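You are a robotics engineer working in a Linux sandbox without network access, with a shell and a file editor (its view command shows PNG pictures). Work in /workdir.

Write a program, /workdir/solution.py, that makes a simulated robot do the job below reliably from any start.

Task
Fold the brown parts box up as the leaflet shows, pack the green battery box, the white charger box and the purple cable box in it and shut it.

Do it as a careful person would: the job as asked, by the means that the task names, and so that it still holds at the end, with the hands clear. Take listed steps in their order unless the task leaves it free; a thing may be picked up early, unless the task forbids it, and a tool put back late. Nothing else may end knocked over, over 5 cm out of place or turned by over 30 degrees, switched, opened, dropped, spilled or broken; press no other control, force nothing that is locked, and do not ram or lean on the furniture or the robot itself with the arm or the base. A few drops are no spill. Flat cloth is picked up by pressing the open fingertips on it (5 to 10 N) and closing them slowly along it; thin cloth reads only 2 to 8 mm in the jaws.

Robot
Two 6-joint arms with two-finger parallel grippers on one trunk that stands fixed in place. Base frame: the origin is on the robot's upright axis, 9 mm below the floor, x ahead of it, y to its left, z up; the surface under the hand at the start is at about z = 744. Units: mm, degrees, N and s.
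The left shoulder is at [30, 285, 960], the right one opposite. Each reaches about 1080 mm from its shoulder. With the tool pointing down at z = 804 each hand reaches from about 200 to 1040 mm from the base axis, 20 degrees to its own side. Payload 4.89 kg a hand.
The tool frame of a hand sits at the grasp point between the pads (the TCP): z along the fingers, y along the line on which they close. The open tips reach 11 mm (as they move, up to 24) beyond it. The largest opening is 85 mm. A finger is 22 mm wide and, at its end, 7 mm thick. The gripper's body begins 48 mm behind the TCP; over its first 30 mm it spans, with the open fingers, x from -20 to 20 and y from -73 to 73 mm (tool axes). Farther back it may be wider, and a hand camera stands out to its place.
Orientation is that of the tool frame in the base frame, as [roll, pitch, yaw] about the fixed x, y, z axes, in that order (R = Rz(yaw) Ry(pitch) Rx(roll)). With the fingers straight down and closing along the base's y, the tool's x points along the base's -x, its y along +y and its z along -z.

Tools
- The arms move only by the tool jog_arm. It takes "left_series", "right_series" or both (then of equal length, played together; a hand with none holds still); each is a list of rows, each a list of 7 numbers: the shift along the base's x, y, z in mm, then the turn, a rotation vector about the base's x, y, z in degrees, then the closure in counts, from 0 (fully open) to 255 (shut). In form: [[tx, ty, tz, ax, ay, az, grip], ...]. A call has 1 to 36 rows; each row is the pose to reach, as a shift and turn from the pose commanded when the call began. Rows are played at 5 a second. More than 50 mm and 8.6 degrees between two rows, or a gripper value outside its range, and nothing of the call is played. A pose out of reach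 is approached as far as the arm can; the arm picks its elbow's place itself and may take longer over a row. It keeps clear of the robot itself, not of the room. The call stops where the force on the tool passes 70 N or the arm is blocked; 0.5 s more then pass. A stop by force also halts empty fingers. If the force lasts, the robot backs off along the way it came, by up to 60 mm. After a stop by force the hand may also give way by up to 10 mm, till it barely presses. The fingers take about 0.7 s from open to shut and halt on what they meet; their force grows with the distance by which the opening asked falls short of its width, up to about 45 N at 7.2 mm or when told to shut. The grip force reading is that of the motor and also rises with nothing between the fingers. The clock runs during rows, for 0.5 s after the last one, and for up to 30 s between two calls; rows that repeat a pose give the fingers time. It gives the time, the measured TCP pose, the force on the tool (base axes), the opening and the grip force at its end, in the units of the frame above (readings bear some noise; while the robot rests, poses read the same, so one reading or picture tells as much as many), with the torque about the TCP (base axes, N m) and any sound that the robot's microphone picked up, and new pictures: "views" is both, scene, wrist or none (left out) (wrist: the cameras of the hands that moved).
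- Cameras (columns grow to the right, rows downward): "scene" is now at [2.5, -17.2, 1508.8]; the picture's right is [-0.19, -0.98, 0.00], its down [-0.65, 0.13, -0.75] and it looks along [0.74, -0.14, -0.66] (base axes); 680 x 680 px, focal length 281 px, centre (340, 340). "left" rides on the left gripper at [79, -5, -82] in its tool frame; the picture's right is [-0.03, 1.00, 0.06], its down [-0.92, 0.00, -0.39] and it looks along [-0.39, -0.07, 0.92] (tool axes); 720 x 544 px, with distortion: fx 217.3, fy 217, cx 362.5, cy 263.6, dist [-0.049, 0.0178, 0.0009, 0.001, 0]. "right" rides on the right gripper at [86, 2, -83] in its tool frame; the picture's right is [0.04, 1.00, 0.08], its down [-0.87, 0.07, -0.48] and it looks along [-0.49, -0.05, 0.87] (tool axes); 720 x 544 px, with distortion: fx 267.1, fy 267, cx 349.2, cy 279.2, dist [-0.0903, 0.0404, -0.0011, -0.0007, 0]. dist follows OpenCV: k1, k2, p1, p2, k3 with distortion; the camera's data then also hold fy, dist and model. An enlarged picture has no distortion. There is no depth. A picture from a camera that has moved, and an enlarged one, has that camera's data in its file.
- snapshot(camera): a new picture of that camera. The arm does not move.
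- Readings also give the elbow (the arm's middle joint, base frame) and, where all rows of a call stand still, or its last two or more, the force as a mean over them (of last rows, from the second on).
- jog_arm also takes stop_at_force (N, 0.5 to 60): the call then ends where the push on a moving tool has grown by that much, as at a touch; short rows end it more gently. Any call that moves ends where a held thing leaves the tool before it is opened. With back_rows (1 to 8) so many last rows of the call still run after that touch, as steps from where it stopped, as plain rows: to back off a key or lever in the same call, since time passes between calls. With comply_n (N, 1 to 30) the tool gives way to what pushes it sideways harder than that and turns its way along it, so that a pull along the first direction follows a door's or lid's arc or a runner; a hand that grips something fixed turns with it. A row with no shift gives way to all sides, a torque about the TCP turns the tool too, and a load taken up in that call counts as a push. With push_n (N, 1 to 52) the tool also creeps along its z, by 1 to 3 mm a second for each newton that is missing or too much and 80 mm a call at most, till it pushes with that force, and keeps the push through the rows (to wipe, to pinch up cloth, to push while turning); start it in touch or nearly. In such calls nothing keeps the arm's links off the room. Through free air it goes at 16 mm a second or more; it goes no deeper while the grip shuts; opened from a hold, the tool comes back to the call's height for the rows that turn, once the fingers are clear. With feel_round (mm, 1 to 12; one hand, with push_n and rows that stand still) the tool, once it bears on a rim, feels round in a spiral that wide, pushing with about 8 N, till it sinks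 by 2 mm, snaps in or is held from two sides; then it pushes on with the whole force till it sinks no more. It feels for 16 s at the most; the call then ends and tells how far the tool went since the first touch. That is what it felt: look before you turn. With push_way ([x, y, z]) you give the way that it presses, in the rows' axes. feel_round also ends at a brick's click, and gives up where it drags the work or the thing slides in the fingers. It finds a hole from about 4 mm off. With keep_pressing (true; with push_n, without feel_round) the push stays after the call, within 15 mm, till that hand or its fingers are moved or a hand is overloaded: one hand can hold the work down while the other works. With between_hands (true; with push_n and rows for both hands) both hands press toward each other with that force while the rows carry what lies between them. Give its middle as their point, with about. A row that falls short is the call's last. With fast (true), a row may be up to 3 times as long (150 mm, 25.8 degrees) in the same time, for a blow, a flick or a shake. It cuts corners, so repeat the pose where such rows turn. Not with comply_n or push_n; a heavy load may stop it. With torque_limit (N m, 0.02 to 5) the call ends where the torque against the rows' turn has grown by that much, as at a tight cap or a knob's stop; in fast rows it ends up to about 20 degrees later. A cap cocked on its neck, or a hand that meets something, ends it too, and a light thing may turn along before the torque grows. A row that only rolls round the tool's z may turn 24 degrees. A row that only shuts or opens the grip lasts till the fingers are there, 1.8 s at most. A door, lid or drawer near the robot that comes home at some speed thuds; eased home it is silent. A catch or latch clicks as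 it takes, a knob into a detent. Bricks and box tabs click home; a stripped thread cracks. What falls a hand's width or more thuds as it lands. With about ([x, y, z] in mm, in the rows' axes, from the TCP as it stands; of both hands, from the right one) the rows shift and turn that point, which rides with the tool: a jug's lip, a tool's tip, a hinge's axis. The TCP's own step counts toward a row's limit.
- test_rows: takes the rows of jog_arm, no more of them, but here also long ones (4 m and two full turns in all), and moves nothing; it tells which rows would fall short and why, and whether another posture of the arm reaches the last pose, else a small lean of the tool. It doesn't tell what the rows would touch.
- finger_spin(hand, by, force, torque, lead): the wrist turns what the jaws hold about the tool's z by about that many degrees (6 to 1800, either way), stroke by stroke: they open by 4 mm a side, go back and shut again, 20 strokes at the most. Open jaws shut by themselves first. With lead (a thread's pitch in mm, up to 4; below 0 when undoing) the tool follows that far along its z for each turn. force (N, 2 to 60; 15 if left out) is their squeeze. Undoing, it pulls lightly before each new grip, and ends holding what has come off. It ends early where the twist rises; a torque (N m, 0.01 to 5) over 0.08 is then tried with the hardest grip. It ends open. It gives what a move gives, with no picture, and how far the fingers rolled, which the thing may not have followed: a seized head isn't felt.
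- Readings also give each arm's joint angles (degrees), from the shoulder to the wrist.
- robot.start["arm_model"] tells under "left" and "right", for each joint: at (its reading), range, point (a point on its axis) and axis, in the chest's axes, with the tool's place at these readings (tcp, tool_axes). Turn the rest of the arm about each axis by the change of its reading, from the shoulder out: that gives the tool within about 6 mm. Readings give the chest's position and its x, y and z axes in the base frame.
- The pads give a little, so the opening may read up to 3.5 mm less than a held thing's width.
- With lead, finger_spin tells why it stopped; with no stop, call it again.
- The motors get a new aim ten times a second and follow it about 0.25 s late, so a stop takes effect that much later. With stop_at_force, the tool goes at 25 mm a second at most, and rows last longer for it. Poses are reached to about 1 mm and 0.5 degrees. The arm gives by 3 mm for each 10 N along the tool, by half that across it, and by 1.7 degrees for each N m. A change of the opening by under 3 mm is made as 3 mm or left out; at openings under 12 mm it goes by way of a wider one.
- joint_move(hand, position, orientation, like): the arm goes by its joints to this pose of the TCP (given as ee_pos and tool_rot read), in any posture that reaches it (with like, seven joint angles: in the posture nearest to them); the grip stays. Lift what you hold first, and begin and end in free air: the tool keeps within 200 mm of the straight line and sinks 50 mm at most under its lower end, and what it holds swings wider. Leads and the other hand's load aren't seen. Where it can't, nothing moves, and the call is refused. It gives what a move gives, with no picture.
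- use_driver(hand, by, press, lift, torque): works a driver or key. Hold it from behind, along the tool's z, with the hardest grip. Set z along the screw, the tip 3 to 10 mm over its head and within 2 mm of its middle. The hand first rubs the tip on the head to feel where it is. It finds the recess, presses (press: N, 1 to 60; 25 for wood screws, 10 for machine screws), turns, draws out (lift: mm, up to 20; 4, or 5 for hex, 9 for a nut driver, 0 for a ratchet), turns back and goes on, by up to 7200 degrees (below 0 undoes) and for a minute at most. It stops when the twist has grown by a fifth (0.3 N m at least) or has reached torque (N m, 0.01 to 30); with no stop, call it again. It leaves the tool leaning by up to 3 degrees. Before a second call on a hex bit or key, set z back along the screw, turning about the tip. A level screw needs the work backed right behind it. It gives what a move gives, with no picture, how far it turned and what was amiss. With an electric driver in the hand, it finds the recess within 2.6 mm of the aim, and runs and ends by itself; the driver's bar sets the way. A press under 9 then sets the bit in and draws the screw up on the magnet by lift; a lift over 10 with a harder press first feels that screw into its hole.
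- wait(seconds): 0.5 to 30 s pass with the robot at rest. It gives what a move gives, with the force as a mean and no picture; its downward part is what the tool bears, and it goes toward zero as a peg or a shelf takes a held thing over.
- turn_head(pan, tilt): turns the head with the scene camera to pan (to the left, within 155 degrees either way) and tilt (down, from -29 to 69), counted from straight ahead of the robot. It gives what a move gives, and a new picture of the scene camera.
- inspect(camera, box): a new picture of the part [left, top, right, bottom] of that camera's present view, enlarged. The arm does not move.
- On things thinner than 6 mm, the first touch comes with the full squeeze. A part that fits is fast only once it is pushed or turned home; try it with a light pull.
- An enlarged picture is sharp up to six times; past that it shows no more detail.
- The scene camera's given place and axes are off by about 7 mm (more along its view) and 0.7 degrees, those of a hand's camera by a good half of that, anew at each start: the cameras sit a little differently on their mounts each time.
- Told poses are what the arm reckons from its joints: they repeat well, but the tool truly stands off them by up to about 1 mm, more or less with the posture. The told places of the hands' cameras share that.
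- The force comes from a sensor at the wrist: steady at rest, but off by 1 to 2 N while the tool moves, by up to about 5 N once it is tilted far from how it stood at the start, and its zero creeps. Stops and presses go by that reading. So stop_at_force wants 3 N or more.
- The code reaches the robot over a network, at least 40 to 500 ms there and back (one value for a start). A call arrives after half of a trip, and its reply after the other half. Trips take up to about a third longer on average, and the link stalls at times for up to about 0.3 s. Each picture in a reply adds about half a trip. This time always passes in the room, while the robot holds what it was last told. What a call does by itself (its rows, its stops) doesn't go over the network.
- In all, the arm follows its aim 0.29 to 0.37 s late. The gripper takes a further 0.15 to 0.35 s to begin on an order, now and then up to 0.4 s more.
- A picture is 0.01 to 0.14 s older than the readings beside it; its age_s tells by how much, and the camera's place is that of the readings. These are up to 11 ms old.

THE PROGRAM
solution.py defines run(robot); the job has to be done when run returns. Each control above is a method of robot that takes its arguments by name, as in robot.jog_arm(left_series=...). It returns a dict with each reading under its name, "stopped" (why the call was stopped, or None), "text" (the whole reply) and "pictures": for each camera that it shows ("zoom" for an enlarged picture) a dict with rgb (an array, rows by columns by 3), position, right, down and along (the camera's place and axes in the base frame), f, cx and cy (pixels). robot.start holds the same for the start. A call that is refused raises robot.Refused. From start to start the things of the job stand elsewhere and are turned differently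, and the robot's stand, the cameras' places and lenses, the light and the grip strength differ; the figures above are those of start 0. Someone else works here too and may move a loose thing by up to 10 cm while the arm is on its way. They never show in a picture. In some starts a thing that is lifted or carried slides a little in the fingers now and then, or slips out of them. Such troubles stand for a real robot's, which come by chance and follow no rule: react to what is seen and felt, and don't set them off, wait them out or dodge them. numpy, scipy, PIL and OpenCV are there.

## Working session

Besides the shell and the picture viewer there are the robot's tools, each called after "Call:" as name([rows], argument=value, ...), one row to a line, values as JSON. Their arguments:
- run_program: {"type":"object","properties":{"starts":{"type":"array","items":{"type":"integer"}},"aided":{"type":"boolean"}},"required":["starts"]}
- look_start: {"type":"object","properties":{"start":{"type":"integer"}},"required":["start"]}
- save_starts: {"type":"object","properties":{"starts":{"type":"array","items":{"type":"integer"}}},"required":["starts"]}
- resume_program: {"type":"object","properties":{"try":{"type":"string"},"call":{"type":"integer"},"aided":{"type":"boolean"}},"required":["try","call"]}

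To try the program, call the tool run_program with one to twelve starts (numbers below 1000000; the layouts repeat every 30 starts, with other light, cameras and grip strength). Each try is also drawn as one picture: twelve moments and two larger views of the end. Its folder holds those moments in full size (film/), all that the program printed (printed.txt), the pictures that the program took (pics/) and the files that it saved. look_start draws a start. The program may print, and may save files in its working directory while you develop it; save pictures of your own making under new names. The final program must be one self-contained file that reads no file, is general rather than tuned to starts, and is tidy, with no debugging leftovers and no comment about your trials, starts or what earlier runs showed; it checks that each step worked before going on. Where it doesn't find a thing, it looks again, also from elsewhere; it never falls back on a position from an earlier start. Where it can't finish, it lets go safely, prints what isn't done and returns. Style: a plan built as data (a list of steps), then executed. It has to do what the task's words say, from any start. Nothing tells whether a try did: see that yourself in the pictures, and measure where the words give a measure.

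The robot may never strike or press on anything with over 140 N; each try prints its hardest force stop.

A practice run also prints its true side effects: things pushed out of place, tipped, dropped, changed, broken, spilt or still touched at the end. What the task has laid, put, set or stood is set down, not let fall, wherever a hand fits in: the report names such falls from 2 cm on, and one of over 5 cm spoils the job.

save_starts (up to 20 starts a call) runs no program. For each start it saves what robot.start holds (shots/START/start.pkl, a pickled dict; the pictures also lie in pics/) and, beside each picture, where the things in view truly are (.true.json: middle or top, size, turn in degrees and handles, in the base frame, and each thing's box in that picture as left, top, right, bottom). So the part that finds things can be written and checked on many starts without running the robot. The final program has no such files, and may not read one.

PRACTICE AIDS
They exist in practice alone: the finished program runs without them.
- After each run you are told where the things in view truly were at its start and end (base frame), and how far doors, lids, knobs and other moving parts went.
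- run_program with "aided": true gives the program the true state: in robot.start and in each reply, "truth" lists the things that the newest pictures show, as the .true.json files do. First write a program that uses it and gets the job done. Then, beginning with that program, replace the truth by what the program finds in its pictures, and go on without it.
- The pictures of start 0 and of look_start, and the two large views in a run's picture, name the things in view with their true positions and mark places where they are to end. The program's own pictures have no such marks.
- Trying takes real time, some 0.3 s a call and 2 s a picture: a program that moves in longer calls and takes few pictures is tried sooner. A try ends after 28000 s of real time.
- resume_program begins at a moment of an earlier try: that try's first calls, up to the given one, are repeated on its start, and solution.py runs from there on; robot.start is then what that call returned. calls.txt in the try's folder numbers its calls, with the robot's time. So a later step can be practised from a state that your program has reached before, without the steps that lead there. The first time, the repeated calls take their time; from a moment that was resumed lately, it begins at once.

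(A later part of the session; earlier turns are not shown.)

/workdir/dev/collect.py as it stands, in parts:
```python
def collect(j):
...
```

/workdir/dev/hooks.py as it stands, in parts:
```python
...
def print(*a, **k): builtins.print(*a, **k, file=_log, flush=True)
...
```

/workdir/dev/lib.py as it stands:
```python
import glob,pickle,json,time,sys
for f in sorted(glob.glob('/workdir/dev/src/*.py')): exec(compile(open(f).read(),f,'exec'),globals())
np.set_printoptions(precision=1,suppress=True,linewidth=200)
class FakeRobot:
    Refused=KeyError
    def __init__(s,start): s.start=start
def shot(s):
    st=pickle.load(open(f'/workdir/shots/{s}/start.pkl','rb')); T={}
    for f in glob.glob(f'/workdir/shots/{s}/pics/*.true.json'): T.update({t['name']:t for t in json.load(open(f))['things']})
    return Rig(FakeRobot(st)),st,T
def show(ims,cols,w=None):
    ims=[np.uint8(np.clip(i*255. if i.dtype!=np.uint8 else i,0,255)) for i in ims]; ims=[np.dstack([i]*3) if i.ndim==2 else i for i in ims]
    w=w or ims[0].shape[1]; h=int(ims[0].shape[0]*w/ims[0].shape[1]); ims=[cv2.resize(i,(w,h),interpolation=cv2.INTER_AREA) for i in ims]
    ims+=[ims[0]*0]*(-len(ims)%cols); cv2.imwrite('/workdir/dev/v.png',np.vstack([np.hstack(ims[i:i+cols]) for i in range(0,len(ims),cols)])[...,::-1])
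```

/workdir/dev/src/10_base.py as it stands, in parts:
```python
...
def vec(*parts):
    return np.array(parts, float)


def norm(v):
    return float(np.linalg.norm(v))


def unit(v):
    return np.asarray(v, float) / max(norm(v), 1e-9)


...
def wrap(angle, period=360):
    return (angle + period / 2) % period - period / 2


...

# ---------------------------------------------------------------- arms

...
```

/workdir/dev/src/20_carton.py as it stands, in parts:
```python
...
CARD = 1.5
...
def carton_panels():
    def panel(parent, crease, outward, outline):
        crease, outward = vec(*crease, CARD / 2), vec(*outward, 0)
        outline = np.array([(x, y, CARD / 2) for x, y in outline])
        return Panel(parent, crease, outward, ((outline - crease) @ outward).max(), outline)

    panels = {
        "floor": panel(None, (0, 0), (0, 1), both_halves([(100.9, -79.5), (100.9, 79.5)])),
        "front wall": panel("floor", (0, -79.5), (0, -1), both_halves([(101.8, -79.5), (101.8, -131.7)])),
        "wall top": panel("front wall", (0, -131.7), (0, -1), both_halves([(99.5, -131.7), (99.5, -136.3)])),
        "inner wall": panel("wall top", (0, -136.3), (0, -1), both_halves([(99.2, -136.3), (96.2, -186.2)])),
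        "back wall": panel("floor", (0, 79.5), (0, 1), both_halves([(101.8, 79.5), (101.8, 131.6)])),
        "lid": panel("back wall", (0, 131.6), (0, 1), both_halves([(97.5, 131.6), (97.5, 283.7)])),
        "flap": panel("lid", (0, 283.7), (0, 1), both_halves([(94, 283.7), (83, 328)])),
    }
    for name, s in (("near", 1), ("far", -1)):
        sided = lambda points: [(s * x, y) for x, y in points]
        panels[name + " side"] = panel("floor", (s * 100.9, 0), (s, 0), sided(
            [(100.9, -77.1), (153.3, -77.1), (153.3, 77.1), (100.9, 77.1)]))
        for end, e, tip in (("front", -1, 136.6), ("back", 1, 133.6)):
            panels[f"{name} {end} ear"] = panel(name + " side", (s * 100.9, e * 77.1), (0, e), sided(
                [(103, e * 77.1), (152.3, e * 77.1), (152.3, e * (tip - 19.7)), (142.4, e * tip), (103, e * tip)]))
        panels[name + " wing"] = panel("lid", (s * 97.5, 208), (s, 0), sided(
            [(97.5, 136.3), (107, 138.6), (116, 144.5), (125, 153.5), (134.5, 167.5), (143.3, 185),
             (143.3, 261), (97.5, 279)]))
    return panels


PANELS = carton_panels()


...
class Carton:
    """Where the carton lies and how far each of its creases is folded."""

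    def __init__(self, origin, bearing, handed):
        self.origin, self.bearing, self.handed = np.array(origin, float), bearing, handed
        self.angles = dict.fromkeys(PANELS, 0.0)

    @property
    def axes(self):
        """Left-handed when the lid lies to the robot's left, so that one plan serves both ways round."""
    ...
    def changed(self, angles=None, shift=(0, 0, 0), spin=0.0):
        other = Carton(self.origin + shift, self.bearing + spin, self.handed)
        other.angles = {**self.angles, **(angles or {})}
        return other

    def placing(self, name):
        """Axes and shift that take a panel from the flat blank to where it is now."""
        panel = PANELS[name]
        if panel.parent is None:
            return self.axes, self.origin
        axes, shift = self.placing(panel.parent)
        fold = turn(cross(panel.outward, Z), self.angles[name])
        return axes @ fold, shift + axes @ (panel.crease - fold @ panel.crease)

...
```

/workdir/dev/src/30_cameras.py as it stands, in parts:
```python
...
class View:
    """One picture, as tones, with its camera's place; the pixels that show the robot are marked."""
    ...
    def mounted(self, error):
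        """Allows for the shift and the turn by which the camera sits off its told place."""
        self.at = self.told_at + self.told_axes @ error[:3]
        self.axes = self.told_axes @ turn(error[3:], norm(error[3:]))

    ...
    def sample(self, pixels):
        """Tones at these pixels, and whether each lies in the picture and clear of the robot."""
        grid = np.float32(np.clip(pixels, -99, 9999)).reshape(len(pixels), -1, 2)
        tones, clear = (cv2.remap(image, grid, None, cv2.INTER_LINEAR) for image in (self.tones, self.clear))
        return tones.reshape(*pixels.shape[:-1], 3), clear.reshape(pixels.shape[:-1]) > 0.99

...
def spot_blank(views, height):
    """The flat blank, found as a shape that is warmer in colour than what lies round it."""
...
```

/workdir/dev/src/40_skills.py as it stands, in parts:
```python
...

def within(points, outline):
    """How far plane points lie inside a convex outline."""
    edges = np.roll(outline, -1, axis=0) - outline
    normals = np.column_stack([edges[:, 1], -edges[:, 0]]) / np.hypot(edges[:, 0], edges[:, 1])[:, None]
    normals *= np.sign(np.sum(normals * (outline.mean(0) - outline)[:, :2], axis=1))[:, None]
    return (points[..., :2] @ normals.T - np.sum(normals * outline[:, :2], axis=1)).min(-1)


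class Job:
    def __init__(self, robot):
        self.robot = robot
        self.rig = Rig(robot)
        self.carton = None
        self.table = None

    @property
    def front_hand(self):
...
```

Call:
run_program(starts=[1,4,7,10,12,17,20,25], aided=true)

```text
start 1: the program ran to its end; ended at 59 s after 20 calls; force stops 0; side effects: none; picture: runs/026_start1/film.png
truly, at the start (base frame, mm): brown parts box middle [811.0, -73.0, 737.0], turned 15.0 degrees; green battery box middle [726.0, 351.0, 745.0], turned 1.0 degrees; brown parts box inside top [810.0, -72.0, 738.0], turned 15.0 degrees; white charger box middle [967.0, -461.0, 747.0], turned -61.0 degrees; purple cable box middle [1070.0, -421.0, 745.0], turned 15.0 degrees; brown parts box left lid wing middle [641.0, 100.0, 737.0], turned to 0.0 degrees (shut 90.0, open 0.0); brown parts box left back ear middle [661.0, -5.0, 737.0], turned to 0.0 degrees (shut 90.0, open 0.0); brown parts box lid middle [756.0, 127.0, 737.0], turned to 0.0 degrees (shut 90.0, open 0.0); brown parts box lid flap middle [730.0, 222.0, 737.0], turned to 0.0 degrees (shut 90.0, open 0.0); brown parts box left front ear middle [717.0, -209.0, 737.0], turned to -0.0 degrees (shut 90.0, open 0.0); brown parts box back wall middle [783.0, 29.0, 737.0], turned to -0.0 degrees (shut 90.0, open 0.0); brown parts box left side middle [688.0, -107.0, 737.0], turned to 0.0 degrees (shut 90.0, open 0.0); alcohol spray bottle middle [802.0, -573.0, 840.0], turned -19.0 degrees; brown parts box right lid wing middle [868.0, 162.0, 737.0], turned to 0.0 degrees (shut 90.0, open 0.0); brown parts box inner wall middle [854.0, -229.0, 737.0], turned to -0.0 degrees (shut 90.0, open 0.0); brown parts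 box right back ear middle [905.0, 62.0, 737.0], turned to 0.0 degrees (shut 90.0, open 0.0)
truly, at the end (base frame, mm): brown parts box middle [811.0, -73.0, 737.0], turned 15.0 degrees; green battery box middle [726.0, 351.0, 745.0], turned 1.0 degrees; brown parts box inside top [810.0, -72.0, 738.0], turned 15.0 degrees; white charger box middle [967.0, -461.0, 747.0], turned -61.0 degrees; purple cable box middle [1070.0, -421.0, 745.0], turned 15.0 degrees; brown parts box left back ear middle [661.0, -5.0, 737.0], turned to 0.0 degrees (shut 90.0, open 0.0); brown parts box left side middle [688.0, -107.0, 737.0], turned to 0.0 degrees (shut 90.0, open 0.0); brown parts box left lid wing middle [641.0, 100.0, 737.0], turned to 0.0 degrees (shut 90.0, open 0.0); brown parts box left front ear middle [717.0, -209.0, 737.0], turned to -0.0 degrees (shut 90.0, open 0.0); brown parts box lid flap middle [730.0, 222.0, 737.0], turned to -0.0 degrees (shut 90.0, open 0.0); brown parts box back wall middle [783.0, 29.0, 737.0], turned to 0.0 degrees (shut 90.0, open 0.0); brown parts box lid middle [756.0, 127.0, 737.0], turned to -0.0 degrees (shut 90.0, open 0.0); brown parts box front wall middle [839.0, -175.0, 737.0], turned to -0.0 degrees (shut 90.0, open 0.0); brown parts box wall top middle [846.0, -202.0, 737.0], turned to 0.0 degrees (shut 90.0, open 0.0); brown parts box inner wall middle [854.0, -229.0, 737.0], turned to 0.0 degrees (shut 90.0, open 0.0); brown parts box right lid wing middle [868.0, 162.0, 737.0], turned to 0.0 degrees (shut 90.0, open 0.0)
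truly, parts that move: brown parts box left lid wing turns from 90 (shut) to 0 (open) degrees: 0 at the start, 0 to 0 on the way, 0 at the end; brown parts box left back ear turns from 90 (shut) to 0 (open) degrees: 0 at the start, 0 to 0 on the way, 0 at the end; brown parts box lid turns from 90 (shut) to 0 (open) degrees: 0 at the start, 0 to 0 on the way, -0 at the end; brown parts box lid flap turns from 90 (shut) to 0 (open) degrees: 0 at the start, 0 to 0 on the way, -0 at the end; brown parts box left front ear turns from 90 (shut) to 0 (open) degrees: -0 at the start, -0 to -0 on the way, -0 at the end; brown parts box back wall turns from 90 (shut) to 0 (open) degrees: -0 at the start, -0 to -0 on the way, 0 at the end; brown parts box left side turns from 90 (shut) to 0 (open) degrees: 0 at the start, 0 to 0 on the way, 0 at the end; brown parts box right lid wing turns from 90 (shut) to 0 (open) degrees: 0 at the start, 0 to 0 on the way, 0 at the end

start 4: the program ran to its end; ended at 60 s after 20 calls; force stops 0; side effects: none; picture: runs/026_start4/film.png
truly, at the start (base frame, mm): brown parts box middle [787.0, -104.0, 742.0], turned -145.0 degrees; green battery box middle [820.0, 207.0, 749.0], turned 153.0 degrees; brown parts box inside top [788.0, -105.0, 743.0], turned -145.0 degrees; white charger box middle [710.0, -389.0, 754.0], turned 6.0 degrees; purple cable box middle [746.0, -630.0, 749.0], turned -78.0 degrees; brown parts box inner wall middle [695.0, 29.0, 742.0], turned to -0.0 degrees (shut 90.0, open 0.0); brown parts box wall top middle [711.0, 6.0, 742.0], turned to -0.0 degrees (shut 90.0, open 0.0); brown parts box front wall middle [727.0, -17.0, 742.0], turned to -0.0 degrees (shut 90.0, open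 0.0); brown parts box right front ear middle [622.0, -88.0, 742.0], turned to -0.0 degrees (shut 90.0, open 0.0); brown parts box left front ear middle [831.0, 55.0, 742.0], turned to -0.0 degrees (shut 90.0, open 0.0); brown parts box right side middle [682.0, -176.0, 742.0], turned to 0.0 degrees (shut 90.0, open 0.0); brown parts box left side middle [892.0, -32.0, 742.0], turned to 0.0 degrees (shut 90.0, open 0.0); brown parts box right back ear middle [742.0, -263.0, 742.0], turned to 0.0 degrees (shut 90.0, open 0.0); brown parts box back wall middle [847.0, -192.0, 742.0], turned to -0.0 degrees (shut 90.0, open 0.0); brown parts box right lid wing middle [810.0, -345.0, 742.0], turned to 0.0 degrees (shut 90.0, open 0.0); brown parts box left back ear middle [951.0, -119.0, 742.0], turned to 0.0 degrees (shut 90.0, open 0.0)
truly, at the end (base frame, mm): brown parts box middle [787.0, -104.0, 742.0], turned -145.0 degrees; green battery box middle [820.0, 207.0, 749.0], turned 153.0 degrees; brown parts box inside top [788.0, -105.0, 743.0], turned -145.0 degrees; white charger box middle [710.0, -389.0, 754.0], turned 6.0 degrees; purple cable box middle [746.0, -630.0, 749.0], turned -78.0 degrees; brown parts box right front ear middle [622.0, -88.0, 742.0], turned to 0.0 degrees (shut 90.0, open 0.0); brown parts box inner wall middle [695.0, 29.0, 742.0], turned to -0.0 degrees (shut 90.0, open 0.0); brown parts box wall top middle [711.0, 6.0, 742.0], turned to -0.0 degrees (shut 90.0, open 0.0); brown parts box front wall middle [727.0, -17.0, 742.0], turned to 0.0 degrees (shut 90.0, open 0.0); brown parts box right side middle [682.0, -176.0, 742.0], turned to 0.0 degrees (shut 90.0, open 0.0); brown parts box left front ear middle [831.0, 55.0,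 742.0], turned to 0.0 degrees (shut 90.0, open 0.0); brown parts box right back ear middle [742.0, -263.0, 742.0], turned to 0.0 degrees (shut 90.0, open 0.0); brown parts box back wall middle [847.0, -191.0, 742.0], turned to -0.0 degrees (shut 90.0, open 0.0); brown parts box left side middle [892.0, -32.0, 742.0], turned to 0.0 degrees (shut 90.0, open 0.0)
truly, parts that move: brown parts box inner wall turns from 90 (shut) to 0 (open) degrees: -0 at the start, -0 to -0 on the way, -0 at the end; brown parts box wall top turns from 90 (shut) to 0 (open) degrees: -0 at the start, -0 to -0 on the way, -0 at the end; brown parts box front wall turns from 90 (shut) to 0 (open) degrees: -0 at the start, -0 to -0 on the way, 0 at the end; brown parts box right front ear turns from 90 (shut) to 0 (open) degrees: -0 at the start, -0 to -0 on the way, 0 at the end; brown parts box left front ear turns from 90 (shut) to 0 (open) degrees: -0 at the start, -0 to -0 on the way, 0 at the end; brown parts box right side turns from 90 (shut) to 0 (open) degrees: 0 at the start, 0 to 0 on the way, 0 at the end; brown parts box left side turns from 90 (shut) to 0 (open) degrees: 0 at the start, 0 to 0 on the way, 0 at the end; brown parts box right back ear turns from 90 (shut) to 0 (open) degrees: 0 at the start, 0 to 0 on the way, 0 at the end

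start 7: the program ran to its end; ended at 58 s after 20 calls; force stops 0; side effects: none; picture: runs/026_start7/film.png
truly, at the start (base frame, mm): brown parts box middle [778.0, -71.0, 744.0], turned 171.0 degrees; green battery box middle [813.0, -422.0, 753.0], turned 112.0 degrees; brown parts box inside top [778.0, -72.0, 745.0], turned 171.0 degrees; white charger box middle [975.0, -323.0, 754.0], turned 15.0 degrees; purple cable box middle [914.0, 243.0, 752.0], turned -160.0 degrees; brown parts box right front ear middle [670.0, 54.0, 744.0], turned to -0.0 degrees (shut 90.0, open 0.0); brown parts box inner wall middle [804.0, 89.0, 744.0], turned to -0.0 degrees (shut 90.0, open 0.0); brown parts box wall top middle [799.0, 61.0, 744.0], turned to -0.0 degrees (shut 90.0, open 0.0); brown parts box front wall middle [795.0, 33.0, 744.0], turned to -0.0 degrees (shut 90.0, open 0.0); brown parts box right side middle [653.0, -51.0, 744.0], turned to -0.0 degrees (shut 90.0, open 0.0); brown parts box right lid wing middle [628.0, -261.0, 744.0], turned to 0.0 degrees (shut 90.0, open 0.0); brown parts box right back ear middle [636.0, -155.0, 744.0], turned to 0.0 degrees (shut 90.0, open 0.0); brown parts box left front ear middle [920.0, 14.0, 744.0], turned to -0.0 degrees (shut 90.0, open 0.0); brown parts box lid flap middle [730.0, -373.0, 744.0], turned to -0.0 degrees (shut 90.0, open 0.0); brown parts box back wall middle [761.0, -176.0, 744.0], turned to -0.0 degrees (shut 90.0, open 0.0); brown parts box lid middle [745.0, -276.0, 744.0], turned to 0.0 degrees (shut 90.0, open 0.0)
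truly, at the end (base frame, mm): brown parts box middle [778.0, -71.0, 744.0], turned 171.0 degrees; green battery box middle [813.0, -422.0, 753.0], turned 112.0 degrees; brown parts box inside top [778.0, -72.0, 745.0], turned 171.0 degrees; white charger box middle [975.0, -323.0, 754.0], turned 15.0 degrees; purple cable box middle [914.0, 243.0, 752.0], turned -160.0 degrees; brown parts box right side middle [653.0, -51.0, 744.0], turned to -0.0 degrees (shut 90.0, open 0.0); brown parts box right front ear middle [670.0, 54.0, 744.0], turned to -0.0 degrees (shut 90.0, open 0.0); brown parts box right back ear middle [636.0, -155.0, 744.0], turned to 0.0 degrees (shut 90.0, open 0.0); brown parts box wall top middle [799.0, 61.0, 744.0], turned to -0.0 degrees (shut 90.0, open 0.0); brown parts box front wall middle [795.0, 33.0, 744.0], turned to -0.0 degrees (shut 90.0, open 0.0); brown parts box back wall middle [761.0, -176.0, 744.0], turned to 0.0 degrees (shut 90.0, open 0.0); brown parts box inner wall middle [804.0, 89.0, 744.0], turned to -0.0 degrees (shut 90.0, open 0.0); brown parts box right lid wing middle [628.0, -261.0, 744.0], turned to -0.0 degrees (shut 90.0, open 0.0); brown parts box lid middle [745.0, -276.0, 744.0], turned to 0.0 degrees (shut 90.0, open 0.0); brown parts box left side middle [904.0, -91.0, 744.0], turned to 0.0 degrees (shut 90.0, open 0.0)
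truly, parts that move: brown parts box right front ear turns from 90 (shut) to 0 (open) degrees: -0 at the start, -0 to -0 on the way, -0 at the end; brown parts box inner wall turns from 90 (shut) to 0 (open) degrees: -0 at the start, -0 to -0 on the way, -0 at the end; brown parts box wall top turns from 90 (shut) to 0 (open) degrees: -0 at the start, -0 to -0 on the way, -0 at the end; brown parts box front wall turns from 90 (shut) to 0 (open) degrees: -0 at the start, -0 to -0 on the way, -0 at the end; brown parts box right side turns from 90 (shut) to 0 (open) degrees: -0 at the start, -0 to -0 on the way, -0 at the end; brown parts box right lid wing turns from 90 (shut) to 0 (open) degrees: 0 at the start, 0 to 0 on the way, -0 at the end; brown parts box right back ear turns from 90 (shut) to 0 (open) degrees: 0 at the start, 0 to 0 on the way, 0 at the end; brown parts box left front ear turns from 90 (shut) to 0 (open) degrees: -0 at the start, -0 to -0 on the way, -0 at the end

start 10: the program ran to its end; ended at 60 s after 20 calls; force stops 0; side effects: none; picture: runs/026_start10/film.png
truly, at the start (base frame, mm): brown parts box middle [764.0, -187.0, 743.0], turned 158.0 degrees; green battery box middle [570.0, -600.0, 751.0], turned 152.0 degrees; brown parts box inside top [763.0, -188.0, 744.0], turned 158.0 degrees; white charger box middle [985.0, -471.0, 755.0], turned 129.0 degrees; purple cable box middle [812.0, 205.0, 750.0], turned 9.0 degrees; brown parts box right front ear middle [686.0, -41.0, 743.0], turned to -0.0 degrees (shut 90.0, open 0.0); brown parts box lid flap middle [649.0, -470.0, 743.0], turned to 0.0 degrees (shut 90.0, open 0.0); brown parts box right lid wing middle [575.0, -339.0, 743.0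], turned to 0.0 degrees (shut 90.0, open 0.0); brown parts box lid middle [685.0, -380.0, 743.0], turned to 0.0 degrees (shut 90.0, open 0.0); brown parts box right side middle [646.0, -139.0, 743.0], turned to 0.0 degrees (shut 90.0, open 0.0); brown parts box wall top middle [814.0, -63.0, 743.0], turned to -0.0 degrees (shut 90.0, open 0.0); brown parts box front wall middle [804.0, -89.0, 743.0], turned to -0.0 degrees (shut 90.0, open 0.0); brown parts box inner wall middle [825.0, -37.0, 743.0], turned to -0.0 degrees (shut 90.0, open 0.0); brown parts box right back ear middle [607.0, -237.0, 743.0], turned to 0.0 degrees (shut 90.0, open 0.0); brown parts box back wall middle [724.0, -285.0, 743.0], turned to -0.0 degrees (shut 90.0, open 0.0); brown parts box left lid wing middle [793.0, -427.0, 743.0], turned to 0.0 degrees (shut 90.0, open 0.0)
truly, at the end (base frame, mm): brown parts box middle [764.0, -187.0, 743.0], turned 158.0 degrees; green battery box middle [570.0, -600.0, 751.0], turned 152.0 degrees; brown parts box inside top [763.0, -188.0, 744.0], turned 158.0 degrees; white charger box middle [985.0, -471.0, 755.0], turned 129.0 degrees; purple cable box middle [812.0, 205.0, 750.0], turned 9.0 degrees; brown parts box right side middle [646.0, -139.0, 743.0], turned to 0.0 degrees (shut 90.0, open 0.0); brown parts box right back ear middle [607.0, -237.0, 743.0], turned to 0.0 degrees (shut 90.0, open 0.0); brown parts box right front ear middle [686.0, -41.0, 743.0], turned to -0.0 degrees (shut 90.0, open 0.0); brown parts box right lid wing middle [575.0, -339.0, 743.0], turned to 0.0 degrees (shut 90.0, open 0.0); brown parts box back wall middle [724.0, -285.0, 743.0], turned to 0.0 degrees (shut 90.0, open 0.0); brown parts box front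 wall middle [804.0, -89.0, 743.0], turned to -0.0 degrees (shut 90.0, open 0.0); brown parts box wall top middle [814.0, -63.0, 743.0], turned to -0.0 degrees (shut 90.0, open 0.0); brown parts box inner wall middle [825.0, -37.0, 743.0], turned to 0.0 degrees (shut 90.0, open 0.0); brown parts box lid middle [685.0, -380.0, 743.0], turned to -0.0 degrees (shut 90.0, open 0.0)
truly, parts that move: brown parts box right front ear turns from 90 (shut) to 0 (open) degrees: -0 at the start, -0 to -0 on the way, -0 at the end; brown parts box lid flap turns from 90 (shut) to 0 (open) degrees: 0 at the start, 0 to 0 on the way, 0 at the end; brown parts box right lid wing turns from 90 (shut) to 0 (open) degrees: 0 at the start, 0 to 0 on the way, 0 at the end; brown parts box lid turns from 90 (shut) to 0 (open) degrees: 0 at the start, 0 to 0 on the way, -0 at the end; brown parts box right side turns from 90 (shut) to 0 (open) degrees: 0 at the start, 0 to 0 on the way, 0 at the end; brown parts box wall top turns from 90 (shut) to 0 (open) degrees: -0 at the start, -0 to -0 on the way, -0 at the end; brown parts box front wall turns from 90 (shut) to 0 (open) degrees: -0 at the start, -0 to -0 on the way, -0 at the end; brown parts box inner wall turns from 90 (shut) to 0 (open) degrees: -0 at the start, -0 to -0 on the way, 0 at the end

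start 12: the program ran to its end; ended at 10 s after 4 calls; force stops 0; side effects: none; picture: runs/026_start12/film.png
truly, at the start (base frame, mm): brown parts box middle [712.0, -356.0, 729.0], turned 120.0 degrees; green battery box middle [681.0, -771.0, 737.0], turned -33.0 degrees; brown parts box inside top [711.0, -357.0, 730.0], turned 120.0 degrees; white charger box middle [882.0, 124.0, 740.0], turned -23.0 degrees; purple cable box middle [784.0, -751.0, 736.0], turned 171.0 degrees; brown parts box lid flap middle [448.0, -510.0, 729.0], turned to -0.0 degrees (shut 90.0, open 0.0); brown parts box lid middle [533.0, -461.0, 729.0], turned to -0.0 degrees (shut 90.0, open 0.0); brown parts box right lid wing middle [470.0, -361.0, 729.0], turned to 0.0 degrees (shut 90.0, open 0.0); brown parts box left lid wing middle [589.0, -564.0, 729.0], turned to 0.0 degrees (shut 90.0, open 0.0); brown parts box back wall middle [621.0, -409.0, 729.0], turned to -0.0 degrees (shut 90.0, open 0.0); brown parts box right side middle [648.0, -246.0, 729.0], turned to 0.0 degrees (shut 90.0, open 0.0); brown parts box right front ear middle [740.0, -193.0, 729.0], turned to 0.0 degrees (shut 90.0, open 0.0); brown parts box right back ear middle [557.0, -300.0, 729.0], turned to 0.0 degrees (shut 90.0, open 0.0); brown parts box left back ear middle [685.0, -518.0, 729.0], turned to 0.0 degrees (shut 90.0, open 0.0)
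truly, at the end (base frame, mm): brown parts box middle [712.0, -356.0, 729.0], turned 120.0 degrees; green battery box middle [681.0, -771.0, 737.0], turned -33.0 degrees; brown parts box inside top [711.0, -357.0, 730.0], turned 120.0 degrees; white charger box middle [882.0, 124.0, 740.0], turned -23.0 degrees; purple cable box middle [784.0, -751.0, 736.0], turned 171.0 degrees; brown parts box left lid wing middle [589.0, -564.0, 729.0], turned to 0.0 degrees (shut 90.0, open 0.0); brown parts box lid middle [533.0, -461.0, 729.0], turned to -0.0 degrees (shut 90.0, open 0.0); brown parts box right front ear middle [740.0, -193.0, 729.0], turned to 0.0 degrees (shut 90.0, open 0.0); brown parts box lid flap middle [448.0, -510.0, 729.0], turned to -0.0 degrees (shut 90.0, open 0.0); brown parts box right side middle [648.0, -246.0, 729.0], turned to 0.0 degrees (shut 90.0, open 0.0); brown parts box back wall middle [621.0, -409.0, 729.0], turned to -0.0 degrees (shut 90.0, open 0.0); brown parts box left back ear middle [685.0, -518.0, 729.0], turned to 0.0 degrees (shut 90.0, open 0.0); brown parts box right back ear middle [557.0, -300.0, 729.0], turned to 0.0 degrees (shut 90.0, open 0.0); brown parts box right lid wing middle [470.0, -361.0, 729.0], turned to 0.0 degrees (shut 90.0, open 0.0); brown parts box front wall middle [803.0, -303.0, 729.0], turned to -0.0 degrees (shut 90.0, open 0.0); brown parts box wall top middle [828.0, -289.0, 729.0], turned to -0.0 degrees (shut 90.0, open 0.0)
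truly, parts that move: brown parts box lid flap turns from 90 (shut) to 0 (open) degrees: -0 at the start, -0 to -0 on the way, -0 at the end; brown parts box lid turns from 90 (shut) to 0 (open) degrees: -0 at the start, -0 to -0 on the way, -0 at the end; brown parts box right lid wing turns from 90 (shut) to 0 (open) degrees: 0 at the start, 0 to 0 on the way, 0 at the end; brown parts box left lid wing turns from 90 (shut) to 0 (open) degrees: 0 at the start, 0 to 0 on the way, 0 at the end; brown parts box back wall turns from 90 (shut) to 0 (open) degrees: -0 at the start, -0 to -0 on the way, -0 at the end; brown parts box right side turns from 90 (shut) to 0 (open) degrees: 0 at the start, 0 to 0 on the way, 0 at the end; brown parts box right front ear turns from 90 (shut) to 0 (open) degrees: 0 at the start, 0 to 0 on the way, 0 at the end; brown parts box right back ear turns from 90 (shut) to 0 (open) degrees: 0 at the start, 0 to 0 on the way, 0 at the end

start 17: the program ran to its end; ended at 64 s after 20 calls; force stops 0; side effects: none; picture: runs/026_start17/film.png
truly, at the start (base frame, mm): brown parts box middle [818.0, 33.0, 734.0], turned 169.0 degrees; green battery box middle [787.0, 293.0, 741.0], turned 98.0 degrees; brown parts box inside top [818.0, 32.0, 735.0], turned 169.0 degrees; white charger box middle [697.0, -475.0, 746.0], turned -175.0 degrees; purple cable box middle [755.0, -435.0, 742.0], turned -178.0 degrees; brown parts box right front ear middle [713.0, 161.0, 734.0], turned to -0.0 degrees (shut 90.0, open 0.0); brown parts box right side middle [693.0, 57.0, 734.0], turned to 0.0 degrees (shut 90.0, open 0.0); brown parts box wall top middle [843.0, 165.0, 734.0], turned to -0.0 degrees (shut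 90.0, open 0.0); brown parts box inner wall middle [848.0, 192.0, 734.0], turned to -0.0 degrees (shut 90.0, open 0.0); brown parts box front wall middle [837.0, 137.0, 734.0], turned to -0.0 degrees (shut 90.0, open 0.0); brown parts box right back ear middle [674.0, -47.0, 734.0], turned to 0.0 degrees (shut 90.0, open 0.0); brown parts box right lid wing middle [663.0, -153.0, 734.0], turned to 0.0 degrees (shut 90.0, open 0.0); brown parts box lid flap middle [761.0, -267.0, 734.0], turned to 0.0 degrees (shut 90.0, open 0.0); brown parts box left front ear middle [962.0, 114.0, 734.0], turned to -0.0 degrees (shut 90.0, open 0.0); brown parts box back wall middle [798.0, -71.0, 734.0], turned to -0.0 degrees (shut 90.0, open 0.0); brown parts box left side middle [943.0, 9.0, 734.0], turned to 0.0 degrees (shut 90.0, open 0.0)
truly, at the end (base frame, mm): brown parts box middle [818.0, 33.0, 734.0], turned 169.0 degrees; green battery box middle [787.0, 293.0, 741.0], turned 98.0 degrees; brown parts box inside top [818.0, 32.0, 735.0], turned 169.0 degrees; white charger box middle [697.0, -475.0, 746.0], turned -175.0 degrees; purple cable box middle [755.0, -435.0, 742.0], turned -178.0 degrees; brown parts box right side middle [693.0, 57.0, 734.0], turned to 0.0 degrees (shut 90.0, open 0.0); brown parts box right back ear middle [674.0, -47.0, 734.0], turned to 0.0 degrees (shut 90.0, open 0.0); brown parts box right lid wing middle [663.0, -153.0, 734.0], turned to 0.0 degrees (shut 90.0, open 0.0); brown parts box right front ear middle [713.0, 161.0, 734.0], turned to 0.0 degrees (shut 90.0, open 0.0); brown parts box back wall middle [798.0, -71.0, 734.0], turned to -0.0 degrees (shut 90.0, open 0.0); brown parts box lid flap middle [761.0, -267.0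, 734.0], turned to 0.0 degrees (shut 90.0, open 0.0); brown parts box lid middle [779.0, -171.0, 734.0], turned to 0.0 degrees (shut 90.0, open 0.0); brown parts box front wall middle [837.0, 137.0, 734.0], turned to 0.0 degrees (shut 90.0, open 0.0); brown parts box wall top middle [843.0, 165.0, 734.0], turned to -0.0 degrees (shut 90.0, open 0.0); brown parts box inner wall middle [848.0, 192.0, 734.0], turned to -0.0 degrees (shut 90.0, open 0.0)
truly, parts that move: brown parts box right front ear turns from 90 (shut) to 0 (open) degrees: -0 at the start, -0 to -0 on the way, 0 at the end; brown parts box right side turns from 90 (shut) to 0 (open) degrees: 0 at the start, 0 to 0 on the way, 0 at the end; brown parts box wall top turns from 90 (shut) to 0 (open) degrees: -0 at the start, -0 to -0 on the way, -0 at the end; brown parts box inner wall turns from 90 (shut) to 0 (open) degrees: -0 at the start, -0 to -0 on the way, -0 at the end; brown parts box front wall turns from 90 (shut) to 0 (open) degrees: -0 at the start, -0 to -0 on the way, 0 at the end; brown parts box right back ear turns from 90 (shut) to 0 (open) degrees: 0 at the start, 0 to 0 on the way, 0 at the end; brown parts box right lid wing turns from 90 (shut) to 0 (open) degrees: 0 at the start, 0 to 0 on the way, 0 at the end; brown parts box lid flap turns from 90 (shut) to 0 (open) degrees: 0 at the start, 0 to 0 on the way, 0 at the end

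start 20: the program ran to its end; ended at 61 s after 20 calls; force stops 0; side effects: none; picture: runs/026_start20/film.png
truly, at the start (base frame, mm): brown parts box middle [828.0, -22.0, 734.0], turned -178.0 degrees; green battery box middle [874.0, 253.0, 741.0], turned -45.0 degrees; brown parts box inside top [828.0, -23.0, 735.0], turned -178.0 degrees; white charger box middle [895.0, -402.0, 745.0], turned -114.0 degrees; purple cable box middle [663.0, -482.0, 742.0], turned 123.0 degrees; brown parts box right front ear middle [698.0, 81.0, 734.0], turned to -0.0 degrees (shut 90.0, open 0.0); brown parts box right side middle [701.0, -25.0, 734.0], turned to 0.0 degrees (shut 90.0, open 0.0); brown parts box right lid wing middle [716.0, -236.0, 734.0], turned to 0.0 degrees (shut 90.0, open 0.0); brown parts box wall top middle [824.0, 112.0, 734.0], turned to -0.0 degrees (shut 90.0, open 0.0); brown parts box inner wall middle [823.0, 140.0, 734.0], turned to -0.0 degrees (shut 90.0, open 0.0); brown parts box front wall middle [825.0, 84.0, 734.0], turned to -0.0 degrees (shut 90.0, open 0.0); brown parts box right back ear middle [704.0, -130.0, 734.0], turned to 0.0 degrees (shut 90.0, open 0.0); brown parts box lid flap middle [836.0, -327.0, 734.0], turned to 0.0 degrees (shut 90.0, open 0.0)
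truly, at the end (base frame, mm): brown parts box middle [828.0, -22.0, 734.0], turned -178.0 degrees; green battery box middle [874.0, 253.0, 741.0], turned -45.0 degrees; brown parts box inside top [828.0, -23.0, 735.0], turned -178.0 degrees; white charger box middle [895.0, -402.0, 745.0], turned -114.0 degrees; purple cable box middle [663.0, -482.0, 742.0], turned 123.0 degrees; brown parts box right side middle [701.0, -25.0, 734.0], turned to 0.0 degrees (shut 90.0, open 0.0); brown parts box right front ear middle [698.0, 81.0, 734.0], turned to 0.0 degrees (shut 90.0, open 0.0); brown parts box right back ear middle [704.0, -130.0, 734.0], turned to 0.0 degrees (shut 90.0, open 0.0); brown parts box front wall middle [825.0, 84.0, 734.0], turned to 0.0 degrees (shut 90.0, open 0.0); brown parts box inner wall middle [823.0, 140.0, 734.0], turned to -0.0 degrees (shut 90.0, open 0.0); brown parts box wall top middle [824.0, 112.0, 734.0], turned to -0.0 degrees (shut 90.0, open 0.0); brown parts box back wall middle [831.0, -127.0, 734.0], turned to -0.0 degrees (shut 90.0, open 0.0); brown parts box right lid wing middle [716.0, -236.0, 734.0], turned to 0.0 degrees (shut 90.0, open 0.0); brown parts box lid middle [834.0, -229.0, 734.0], turned to 0.0 degrees (shut 90.0, open 0.0)
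truly, parts that move: brown parts box right front ear turns from 90 (shut) to 0 (open) degrees: -0 at the start, -0 to -0 on the way, 0 at the end; brown parts box right side turns from 90 (shut) to 0 (open) degrees: 0 at the start, 0 to 0 on the way, 0 at the end; brown parts box right lid wing turns from 90 (shut) to 0 (open) degrees: 0 at the start, 0 to 0 on the way, 0 at the end; brown parts box wall top turns from 90 (shut) to 0 (open) degrees: -0 at the start, -0 to -0 on the way, -0 at the end; brown parts box inner wall turns from 90 (shut) to 0 (open) degrees: -0 at the start, -0 to -0 on the way, -0 at the end; brown parts box front wall turns from 90 (shut) to 0 (open) degrees: -0 at the start, -0 to -0 on the way, 0 at the end; brown parts box right back ear turns from 90 (shut) to 0 (open) degrees: 0 at the start, 0 to 0 on the way, 0 at the end; brown parts box lid flap turns from 90 (shut) to 0 (open) degrees: 0 at the start, 0 to 0 on the way, -0 at the end

start 25: the program ran to its end; ended at 61 s after 20 calls; force stops 0; side effects: none; picture: runs/026_start25/film.png
truly, at the start (base frame, mm): brown parts box middle [807.0, -208.0, 731.0], turned 163.0 degrees; green battery box middle [936.0, -534.0, 738.0], turned 108.0 degrees; brown parts box inside top [807.0, -209.0, 732.0], turned 163.0 degrees; white charger box middle [674.0, -428.0, 744.0], turned -76.0 degrees; purple cable box middle [915.0, 149.0, 739.0], turned -70.0 degrees; brown parts box right lid wing middle [633.0, -376.0, 731.0], turned to 0.0 degrees (shut 90.0, open 0.0); brown parts box lid flap middle [718.0, -501.0, 731.0], turned to 0.0 degrees (shut 90.0, open 0.0); brown parts box lid middle [747.0, -407.0, 731.0], turned to 0.0 degrees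 (shut 90.0, open 0.0); brown parts box right front ear middle [717.0, -69.0, 731.0], turned to 0.0 degrees (shut 90.0, open 0.0); brown parts box right back ear middle [656.0, -272.0, 731.0], turned to 0.0 degrees (shut 90.0, open 0.0); brown parts box back wall middle [777.0, -309.0, 731.0], turned to -0.0 degrees (shut 90.0, open 0.0); brown parts box right side middle [686.0, -171.0, 731.0], turned to 0.0 degrees (shut 90.0, open 0.0); brown parts box left lid wing middle [859.0, -445.0, 731.0], turned to 0.0 degrees (shut 90.0, open 0.0)
truly, at the end (base frame, mm): brown parts box middle [808.0, -208.0, 731.0], turned 163.0 degrees; green battery box middle [936.0, -534.0, 738.0], turned 108.0 degrees; brown parts box inside top [807.0, -209.0, 732.0], turned 163.0 degrees; white charger box middle [675.0, -428.0, 744.0], turned -76.0 degrees; purple cable box middle [915.0, 149.0, 739.0], turned -70.0 degrees; brown parts box right side middle [686.0, -171.0, 731.0], turned to 0.0 degrees (shut 90.0, open 0.0); brown parts box right front ear middle [717.0, -69.0, 731.0], turned to 0.0 degrees (shut 90.0, open 0.0); brown parts box right back ear middle [656.0, -272.0, 731.0], turned to 0.0 degrees (shut 90.0, open 0.0); brown parts box front wall middle [838.0, -107.0, 731.0], turned to 0.0 degrees (shut 90.0, open 0.0); brown parts box back wall middle [777.0, -309.0, 731.0], turned to -0.0 degrees (shut 90.0, open 0.0); brown parts box right lid wing middle [633.0, -376.0, 731.0], turned to 0.0 degrees (shut 90.0, open 0.0); brown parts box wall top middle [847.0, -80.0, 731.0], turned to -0.0 degrees (shut 90.0, open 0.0); brown parts box inner wall middle [855.0, -53.0, 731.0], turned to -0.0 degrees (shut 90.0, open 0.0); brown parts box lid middle [747.0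, -407.0, 731.0], turned to 0.0 degrees (shut 90.0, open 0.0)
truly, parts that move: brown parts box right lid wing turns from 90 (shut) to 0 (open) degrees: 0 at the start, 0 to 0 on the way, 0 at the end; brown parts box lid flap turns from 90 (shut) to 0 (open) degrees: 0 at the start, 0 to 0 on the way, 0 at the end; brown parts box lid turns from 90 (shut) to 0 (open) degrees: 0 at the start, 0 to 0 on the way, 0 at the end; brown parts box right front ear turns from 90 (shut) to 0 (open) degrees: 0 at the start, 0 to 0 on the way, 0 at the end; brown parts box right back ear turns from 90 (shut) to 0 (open) degrees: 0 at the start, 0 to 0 on the way, 0 at the end; brown parts box back wall turns from 90 (shut) to 0 (open) degrees: -0 at the start, -0 to -0 on the way, -0 at the end; brown parts box right side turns from 90 (shut) to 0 (open) degrees: 0 at the start, 0 to 0 on the way, 0 at the end; brown parts box left lid wing turns from 90 (shut) to 0 (open) degrees: 0 at the start, 0 to 0 on the way, 0 at the end
```

```bash
cd /workdir; for d in $(ls -d runs/* | tail -8); do echo $d $(cat $d/log.txt); done
```

```text
runs/026_start1 NOTE 2 taken NOTE 3 taken NOTE 5 taken NOTE 6 taken NOTE 10 stopped in row 10 (right hand) the force on the tool changed by as much as was asked; the commanded pose now lies on the row's line, as far along as the tool got touch True 2.183292403924156 [0.3 0.1 0.9] 1.0 NOTE 13 taken NOTE 16 taken NOTE 19 taken
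runs/026_start10 NOTE 2 taken NOTE 3 taken NOTE 5 taken NOTE 6 taken NOTE 10 stopped in row 9 (right hand) the force on the tool changed by as much as was asked; the commanded pose now lies on the row's line, as far along as the tool got touch True 1.383292403924088 [-0.3 -0.2 0.5] 1.0 NOTE 13 taken NOTE 16 taken NOTE 19 taken
runs/026_start12 NOTE 2 taken NOTE 3 taken NOTE 4 right hand out of reach, approached as far as the arm can row 27 (row 27: joint 6 at its end (1 is at the shoulder); short by 2.0 mm and 3.0 degrees) Trouble('a move of the left and right hand fell short: out of reach')
runs/026_start17 NOTE 2 taken NOTE 3 taken NOTE 5 taken NOTE 6 taken NOTE 10 stopped in row 9 (left hand) the force on the tool changed by as much as was asked; the commanded pose now lies on the row's line, as far along as the tool got touch True 2.3832192447006264 [0.3 0. 1.1] 1.0 NOTE 13 taken NOTE 16 taken NOTE 19 taken
runs/026_start20 NOTE 2 taken NOTE 3 taken NOTE 5 taken NOTE 6 taken NOTE 10 stopped in row 9 (right hand) the force on the tool changed by as much as was asked; the commanded pose now lies on the row's line, as far along as the tool got touch True 2.5832924039241334 [0.5 0.1 0.3] 1.0 NOTE 13 taken NOTE 16 taken NOTE 19 taken
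runs/026_start25 NOTE 2 taken NOTE 3 taken NOTE 5 taken NOTE 6 taken NOTE 10 stopped in row 9 (right hand) the force on the tool changed by as much as was asked; the commanded pose now lies on the row's line, as far along as the tool got touch True 1.883292403924088 [-0.7 0. 0.3] 1.0 NOTE 13 taken NOTE 16 taken NOTE 19 taken
runs/026_start4 NOTE 2 taken NOTE 3 taken NOTE 5 taken NOTE 6 taken NOTE 10 stopped in row 8 (right hand) the force on the tool changed by as much as was asked; the commanded pose now lies on the row's line, as far along as the tool got touch True 2.48325582434029 [0.4 0.3 0.6] 1.0 NOTE 13 taken NOTE 16 taken NOTE 19 taken
runs/026_start7 NOTE 2 taken NOTE 3 taken NOTE 5 taken NOTE 6 taken NOTE 10 stopped in row 9 (right hand) the force on the tool changed by as much as was asked; the commanded pose now lies on the row's line, as far along as the tool got touch True 2.6832558243403355 [0.2 0. 0.8] 1.0 NOTE 13 taken NOTE 16 taken NOTE 19 taken
```

```bash
cd /workdir
cat > dev/src/32_fitting.py <<'E'


# ---------------------------------------------------------------- the carton in pictures

MOUNT_PLAY = {"scene": (7, 7, 12, 0.7, 0.7, 0.7), "left": (4, 4, 7, 0.4, 0.4, 0.4), "right": (4, 4, 7, 0.4, 0.4, 0.4)}


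def edge_profiles(view, carton, marks, reach):
    """Looks across the carton's edges: which marks show, where, and how strong an edge lies how far off."""
    points, ahead = carton.marks(marks)
    pixels = view.pixels(points)
    along = view.pixels(ahead) - pixels
    scale = view.focal[0] / np.maximum((points - view.at) @ view.axes[:, 2], 1)
    across = along[:, ::-1] * (1, -1) / np.maximum(np.hypot(*along.T), 1e-6)[:, None]
    stride = np.maximum(0.5, 0.5 * scale)
    count = int(reach * np.median(scale / stride)) + 2
    offsets = stride[:, None] * np.arange(-count, count + 1)
    line = pixels[:, None] + offsets[..., None] * across[:, None]
    tones, clear = view.sample(line[:, :, None] + vec(-2, -1, 0, 1, 2)[:, None] * along[:, None, None])
    tones = tones.mean(2)
    strength = np.linalg.norm((tones[:, 2:] - tones[:, :-2]) * (1, 1, 1.5), axis=-1)
    shows = clear.all((1, 2)) & (np.hypot(*along.T) > 0.25 * scale) & ~carton.hides(points, view.at)
    return shows, line[:, 1:-1], across, offsets[:, 1:-1] / scale[:, None], strength


def match_edges(view, carton, reach):
    """Marks of the carton with the pixels of the edges nearest to them, and the share that has one."""
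    marks = np.arange(len(MARKS))
    shows, line, across, offsets, strength = edge_profiles(view, carton, marks, reach)
    peaks = np.zeros_like(strength)
    peaks[:, 1:-1] = strength[:, 1:-1] * (strength[:, 1:-1] >= np.maximum(strength[:, :-2], strength[:, 2:]))
    best = np.clip(np.argmax(np.sqrt(peaks) * np.exp(-(offsets / reach) ** 2), axis=1), 1, strength.shape[1] - 2)
    before, top, after = (strength[marks, best + k] for k in (-1, 0, 1))
    beyond = np.clip((after - before) / np.maximum(4 * top - 2 * before - 2 * after, 1e-6), -0.5, 0.5)
    pixels = line[marks, best] + beyond[:, None] * (line[:, 1] - line[:, 0])
    found = shows & (peaks[marks, best] > 0.035)
    per_pixel = (offsets[:, 1] - offsets[:, 0]) / np.hypot(*(line[:, 1] - line[:, 0]).T).clip(1e-6)
    return marks[found], pixels[found], (across * per_pixel[:, None])[found], shows.sum()


def edge_misses(view, carton, matches):
    marks, pixels, across, _ = matches
    return np.sum((view.pixels(carton.marks(marks)[0]) - pixels) * across, axis=1)


def agreement(view, carton):
    """The share of the carton's visible edges that the picture shows where they should be."""
    matches = match_edges(view, carton, 4)
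    return np.sum(np.abs(edge_misses(view, carton, matches)) < 1.8) / max(matches[3], 60)


def calibrate(views, blank, felt=False):
    """Fits the flat blank's place and the cameras' mounting errors to all views at once."""
    cameras = list(MOUNT_PLAY)
    play = np.concatenate([(50, 50, 0.3 if felt else 12, 10), *MOUNT_PLAY.values()])

    def apply(values):
        mounts = dict(zip(cameras, values[4:].reshape(-1, 6)))
        for view in views:
            view.mounted(mounts[view.camera])
        return blank.changed(shift=values[:3], spin=values[3]), mounts

    def misses(values):
        carton, _ = apply(values)
        found = np.concatenate([edge_misses(view, carton, m) for view, m in zip(views, matches)])
        return np.concatenate([0.3 * softened(found, reach / 5), values / play])

    values = np.zeros(len(play))
    for reach in (30, 20, 12, 7, 4, 3):
        carton, _ = apply(values)
        matches = [match_edges(view, carton, reach) for view in views]
        values = optimize.least_squares(misses, values, x_scale=play, max_nfev=8).x
    return apply(values)


def softened(misses, scale):
    """Misses that count less and less beyond the scale."""
    return np.sign(misses) * scale * np.sqrt(np.log1p((misses / scale) ** 2))
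E
python3 - <<'E'
s=open('/workdir/dev/src/20_carton.py').read()
if 'MARKS' not in s:
    s=s.replace('''PANELS = carton_panels()
''','''def edge_marks():
    """Pairs of points 1 mm apart, spread along the edges of all panels, and the panel of each pair."""
    pairs, owners = [], []
    for owner, panel in enumerate(PANELS.values()):
        for a, b in zip(panel.outline, np.roll(panel.outline, -1, axis=0)):
            on_crease = max(abs((end - panel.crease) @ panel.outward) for end in (a, b)) < 0.1
            count = 0 if on_crease else int(round(norm(b - a) / 7))
            for share in (np.arange(count) + 0.5) / max(count, 1):
                pairs.append([a + (b - a) * share, a + (b - a) * share + unit(b - a)])
                owners.append(owner)
    return np.array(pairs), np.array(owners)


PANELS = carton_panels()
MARKS, MARK_OWNERS = edge_marks()
''')
    s=s.replace('''        self.angles = dict.fromkeys(PANELS, 0.0)
''','''        self.angles = dict.fromkeys(PANELS, 0.0)
''').replace('''        if panel.parent is None:
            return self.axes, self.origin
        axes, shift = self.placing(panel.parent)
''','''        axes, shift = self.placing(panel.parent) if panel.parent else (self.axes, self.origin)
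''').replace('"floor": panel(None, (0, 0), (0, 1),','"floor": panel(None, (0, 79.7), (0, -1),').replace('''"""Where the carton lies and how far each of its creases is folded."""''','''"""Where the carton lies and how far each crease is folded; the floor's angle tips it back onto its lid."""''')
    s+='''
    def marks(self, chosen):
        """Where these edge marks are now, and the points 1 mm farther along their edges."""
        axes, shifts = map(np.array, zip(*map(self.placing, PANELS)))
        owners = MARK_OWNERS[chosen]
        return np.einsum("nij,nkj->kni", axes[owners], MARKS[chosen]) + shifts[owners]

    def hides(self, points, eye):
        """Which points lie behind a panel, seen from the eye."""
        hidden = np.zeros(len(points), bool)
        for name, panel in PANELS.items():
            axes, shift = self.placing(name)
            spots, top = ((p - shift) @ axes - Z * CARD / 2 for p in (points, eye))
            behind = spots[:, 2] * np.sign(top[2]) < -1
            share = spots[behind, 2:] / (spots[behind, 2:] - top[2])
            hidden[behind] |= within(spots[behind] + (top - spots[behind]) * share, panel.outline) > 0.5
        return hidden
'''
    open('/workdir/dev/src/20_carton.py','w').write(s)
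    k=open('/workdir/dev/src/40_skills.py').read(); a=k.index('def within'); b=k.index('class Job')
    w=k[a:b]; open('/workdir/dev/src/40_skills.py','w').write(k[:a]+k[b:])
    s=open('/workdir/dev/src/10_base.py').read().replace('# ---------------------------------------------------------------- arms',w+'# ---------------------------------------------------------------- arms'); open('/workdir/dev/src/10_base.py','w').write(s)
E
sed -i 's/\bMARKS\b/DEVMARKS/g' dev/hooks.py dev/build.py
cat >> dev/lib.py <<'E'
def survey_data(s):
    rig,st,T=shot(s); D=pickle.load(open(f'/workdir/runs/026_start{s}/data.pkl','rb')); out=[]
    for d in D:
        if d[0]=='touch': touch=d[1]; continue
        rig.reply=d[3]; v=View(d[2],d[1],rig); v.tag=d[0]; v.rgb=d[2]['rgb']; out.append(v); T.update(d[4])
    return rig,out,T,touch
SURVEYS=(1,4,7,10,17,20,25)
E
cat > /tmp/t.py <<'E'
exec(open('/workdir/dev/lib.py').read())
for s in SURVEYS:
    rig,V,T,touch=survey_data(s); b=T['brown parts box']; t=time.time()
    c,_=spot_blank(V[:3],740); S=[v for v in V if v.tag in('look','zoom')]
    c1,m=calibrate(S,c); e1=c1.origin-b['centre']+(0,0,.75)
    c1.origin[2]=touch-2; c2,m=calibrate(S,c1,True)
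    print(s,e1,c2.origin-b['centre']+(0,0,.75),round(wrap(c2.bearing-b['yaw']-90),1),[round(agreement(v,c2),2).item() for v in S],m['scene'],m['left'],round(time.time()-t))
print(rig.arms['left'].limits.T,rig.arms['right'].limits.T)
E
python3 /tmp/t.py
```

```text
1 [-0.8 -0.8 -1.7] [-1.1  0.8 -0.1] 0.3 [0.58, 0.52, 0.57, 0.62, 0.71] [ -1.2   1.5 -17.4   0.2   0.1   0.3] [-1.9 -2.2 -7.1  0.1  0.2  0.1] 10
4 [ 0.7 -2.4 -2.3] [ 0.5 -2.4  0.2] -0.3 [0.42, 0.59, 0.54, 0.6, 0.71] [ 7.2 -1.4  3.7  0.2  0.2  0.3] [-2.5  2.9  3.6 -0.5 -0.1 -0.4] 10
7 [ 0.5 -2.5  3.9] [ 0.4 -2.5  0.5] -0.0 [0.56, 0.58, 0.53, 0.59, 0.71] [-0.2  0.6  2.8 -0.1 -0.2 -0.1] [ 1.6  0.9  0.5 -0.1  0.3 -0.2] 10
10 [-1.1 -0.6  1.9] [-1.2 -0.3 -0.8] 0.0 [0.44, 0.61, 0.38, 0.63, 0.72] [-2.8  2.4 -7.3  0.3  0.3  0.3] [-2.  -5.4  4.3  0.2 -0.   0. ] 10
17 [ 0.1 -1.7  0.3] [ 0.2 -1.7  0.1] 0.2 [0.52, 0.61, 0.53, 0.63, 0.76] [-0.8 -0.4 -9.8  0.1  0.2  0.4] [-1.6 -1.7 -6.7  0.   0.   0.3] 10
20 [ 0.  -0.3  1.1] [ 0.1 -0.3  0.3] -0.3 [0.47, 0.6, 0.46, 0.6, 0.76] [ 1.5 -1.1 -3.5  0.2  0.2 -0.4] [-1.3  0.1  3.1 -0.5 -0.3  0.2] 10
25 [-0.  -1.  -1.1] [-0.  -1.  -0.4] 0.0 [0.46, 0.59, 0.52, 0.58, 0.81] [ 0.  -1.4 -1.5  0.1 -0.2  0.4] [ 0.9 -1.9  4.   0.   0.3  0.1] 10
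[[-170.  -95.    2.  -66. -170. -175.]
 [ 170.  112.  164.  273.  170.  175.]] [[-170.  -95.    2.  -66. -170. -175.]
 [ 170.  112.  164.  273.  170.  175.]]
```

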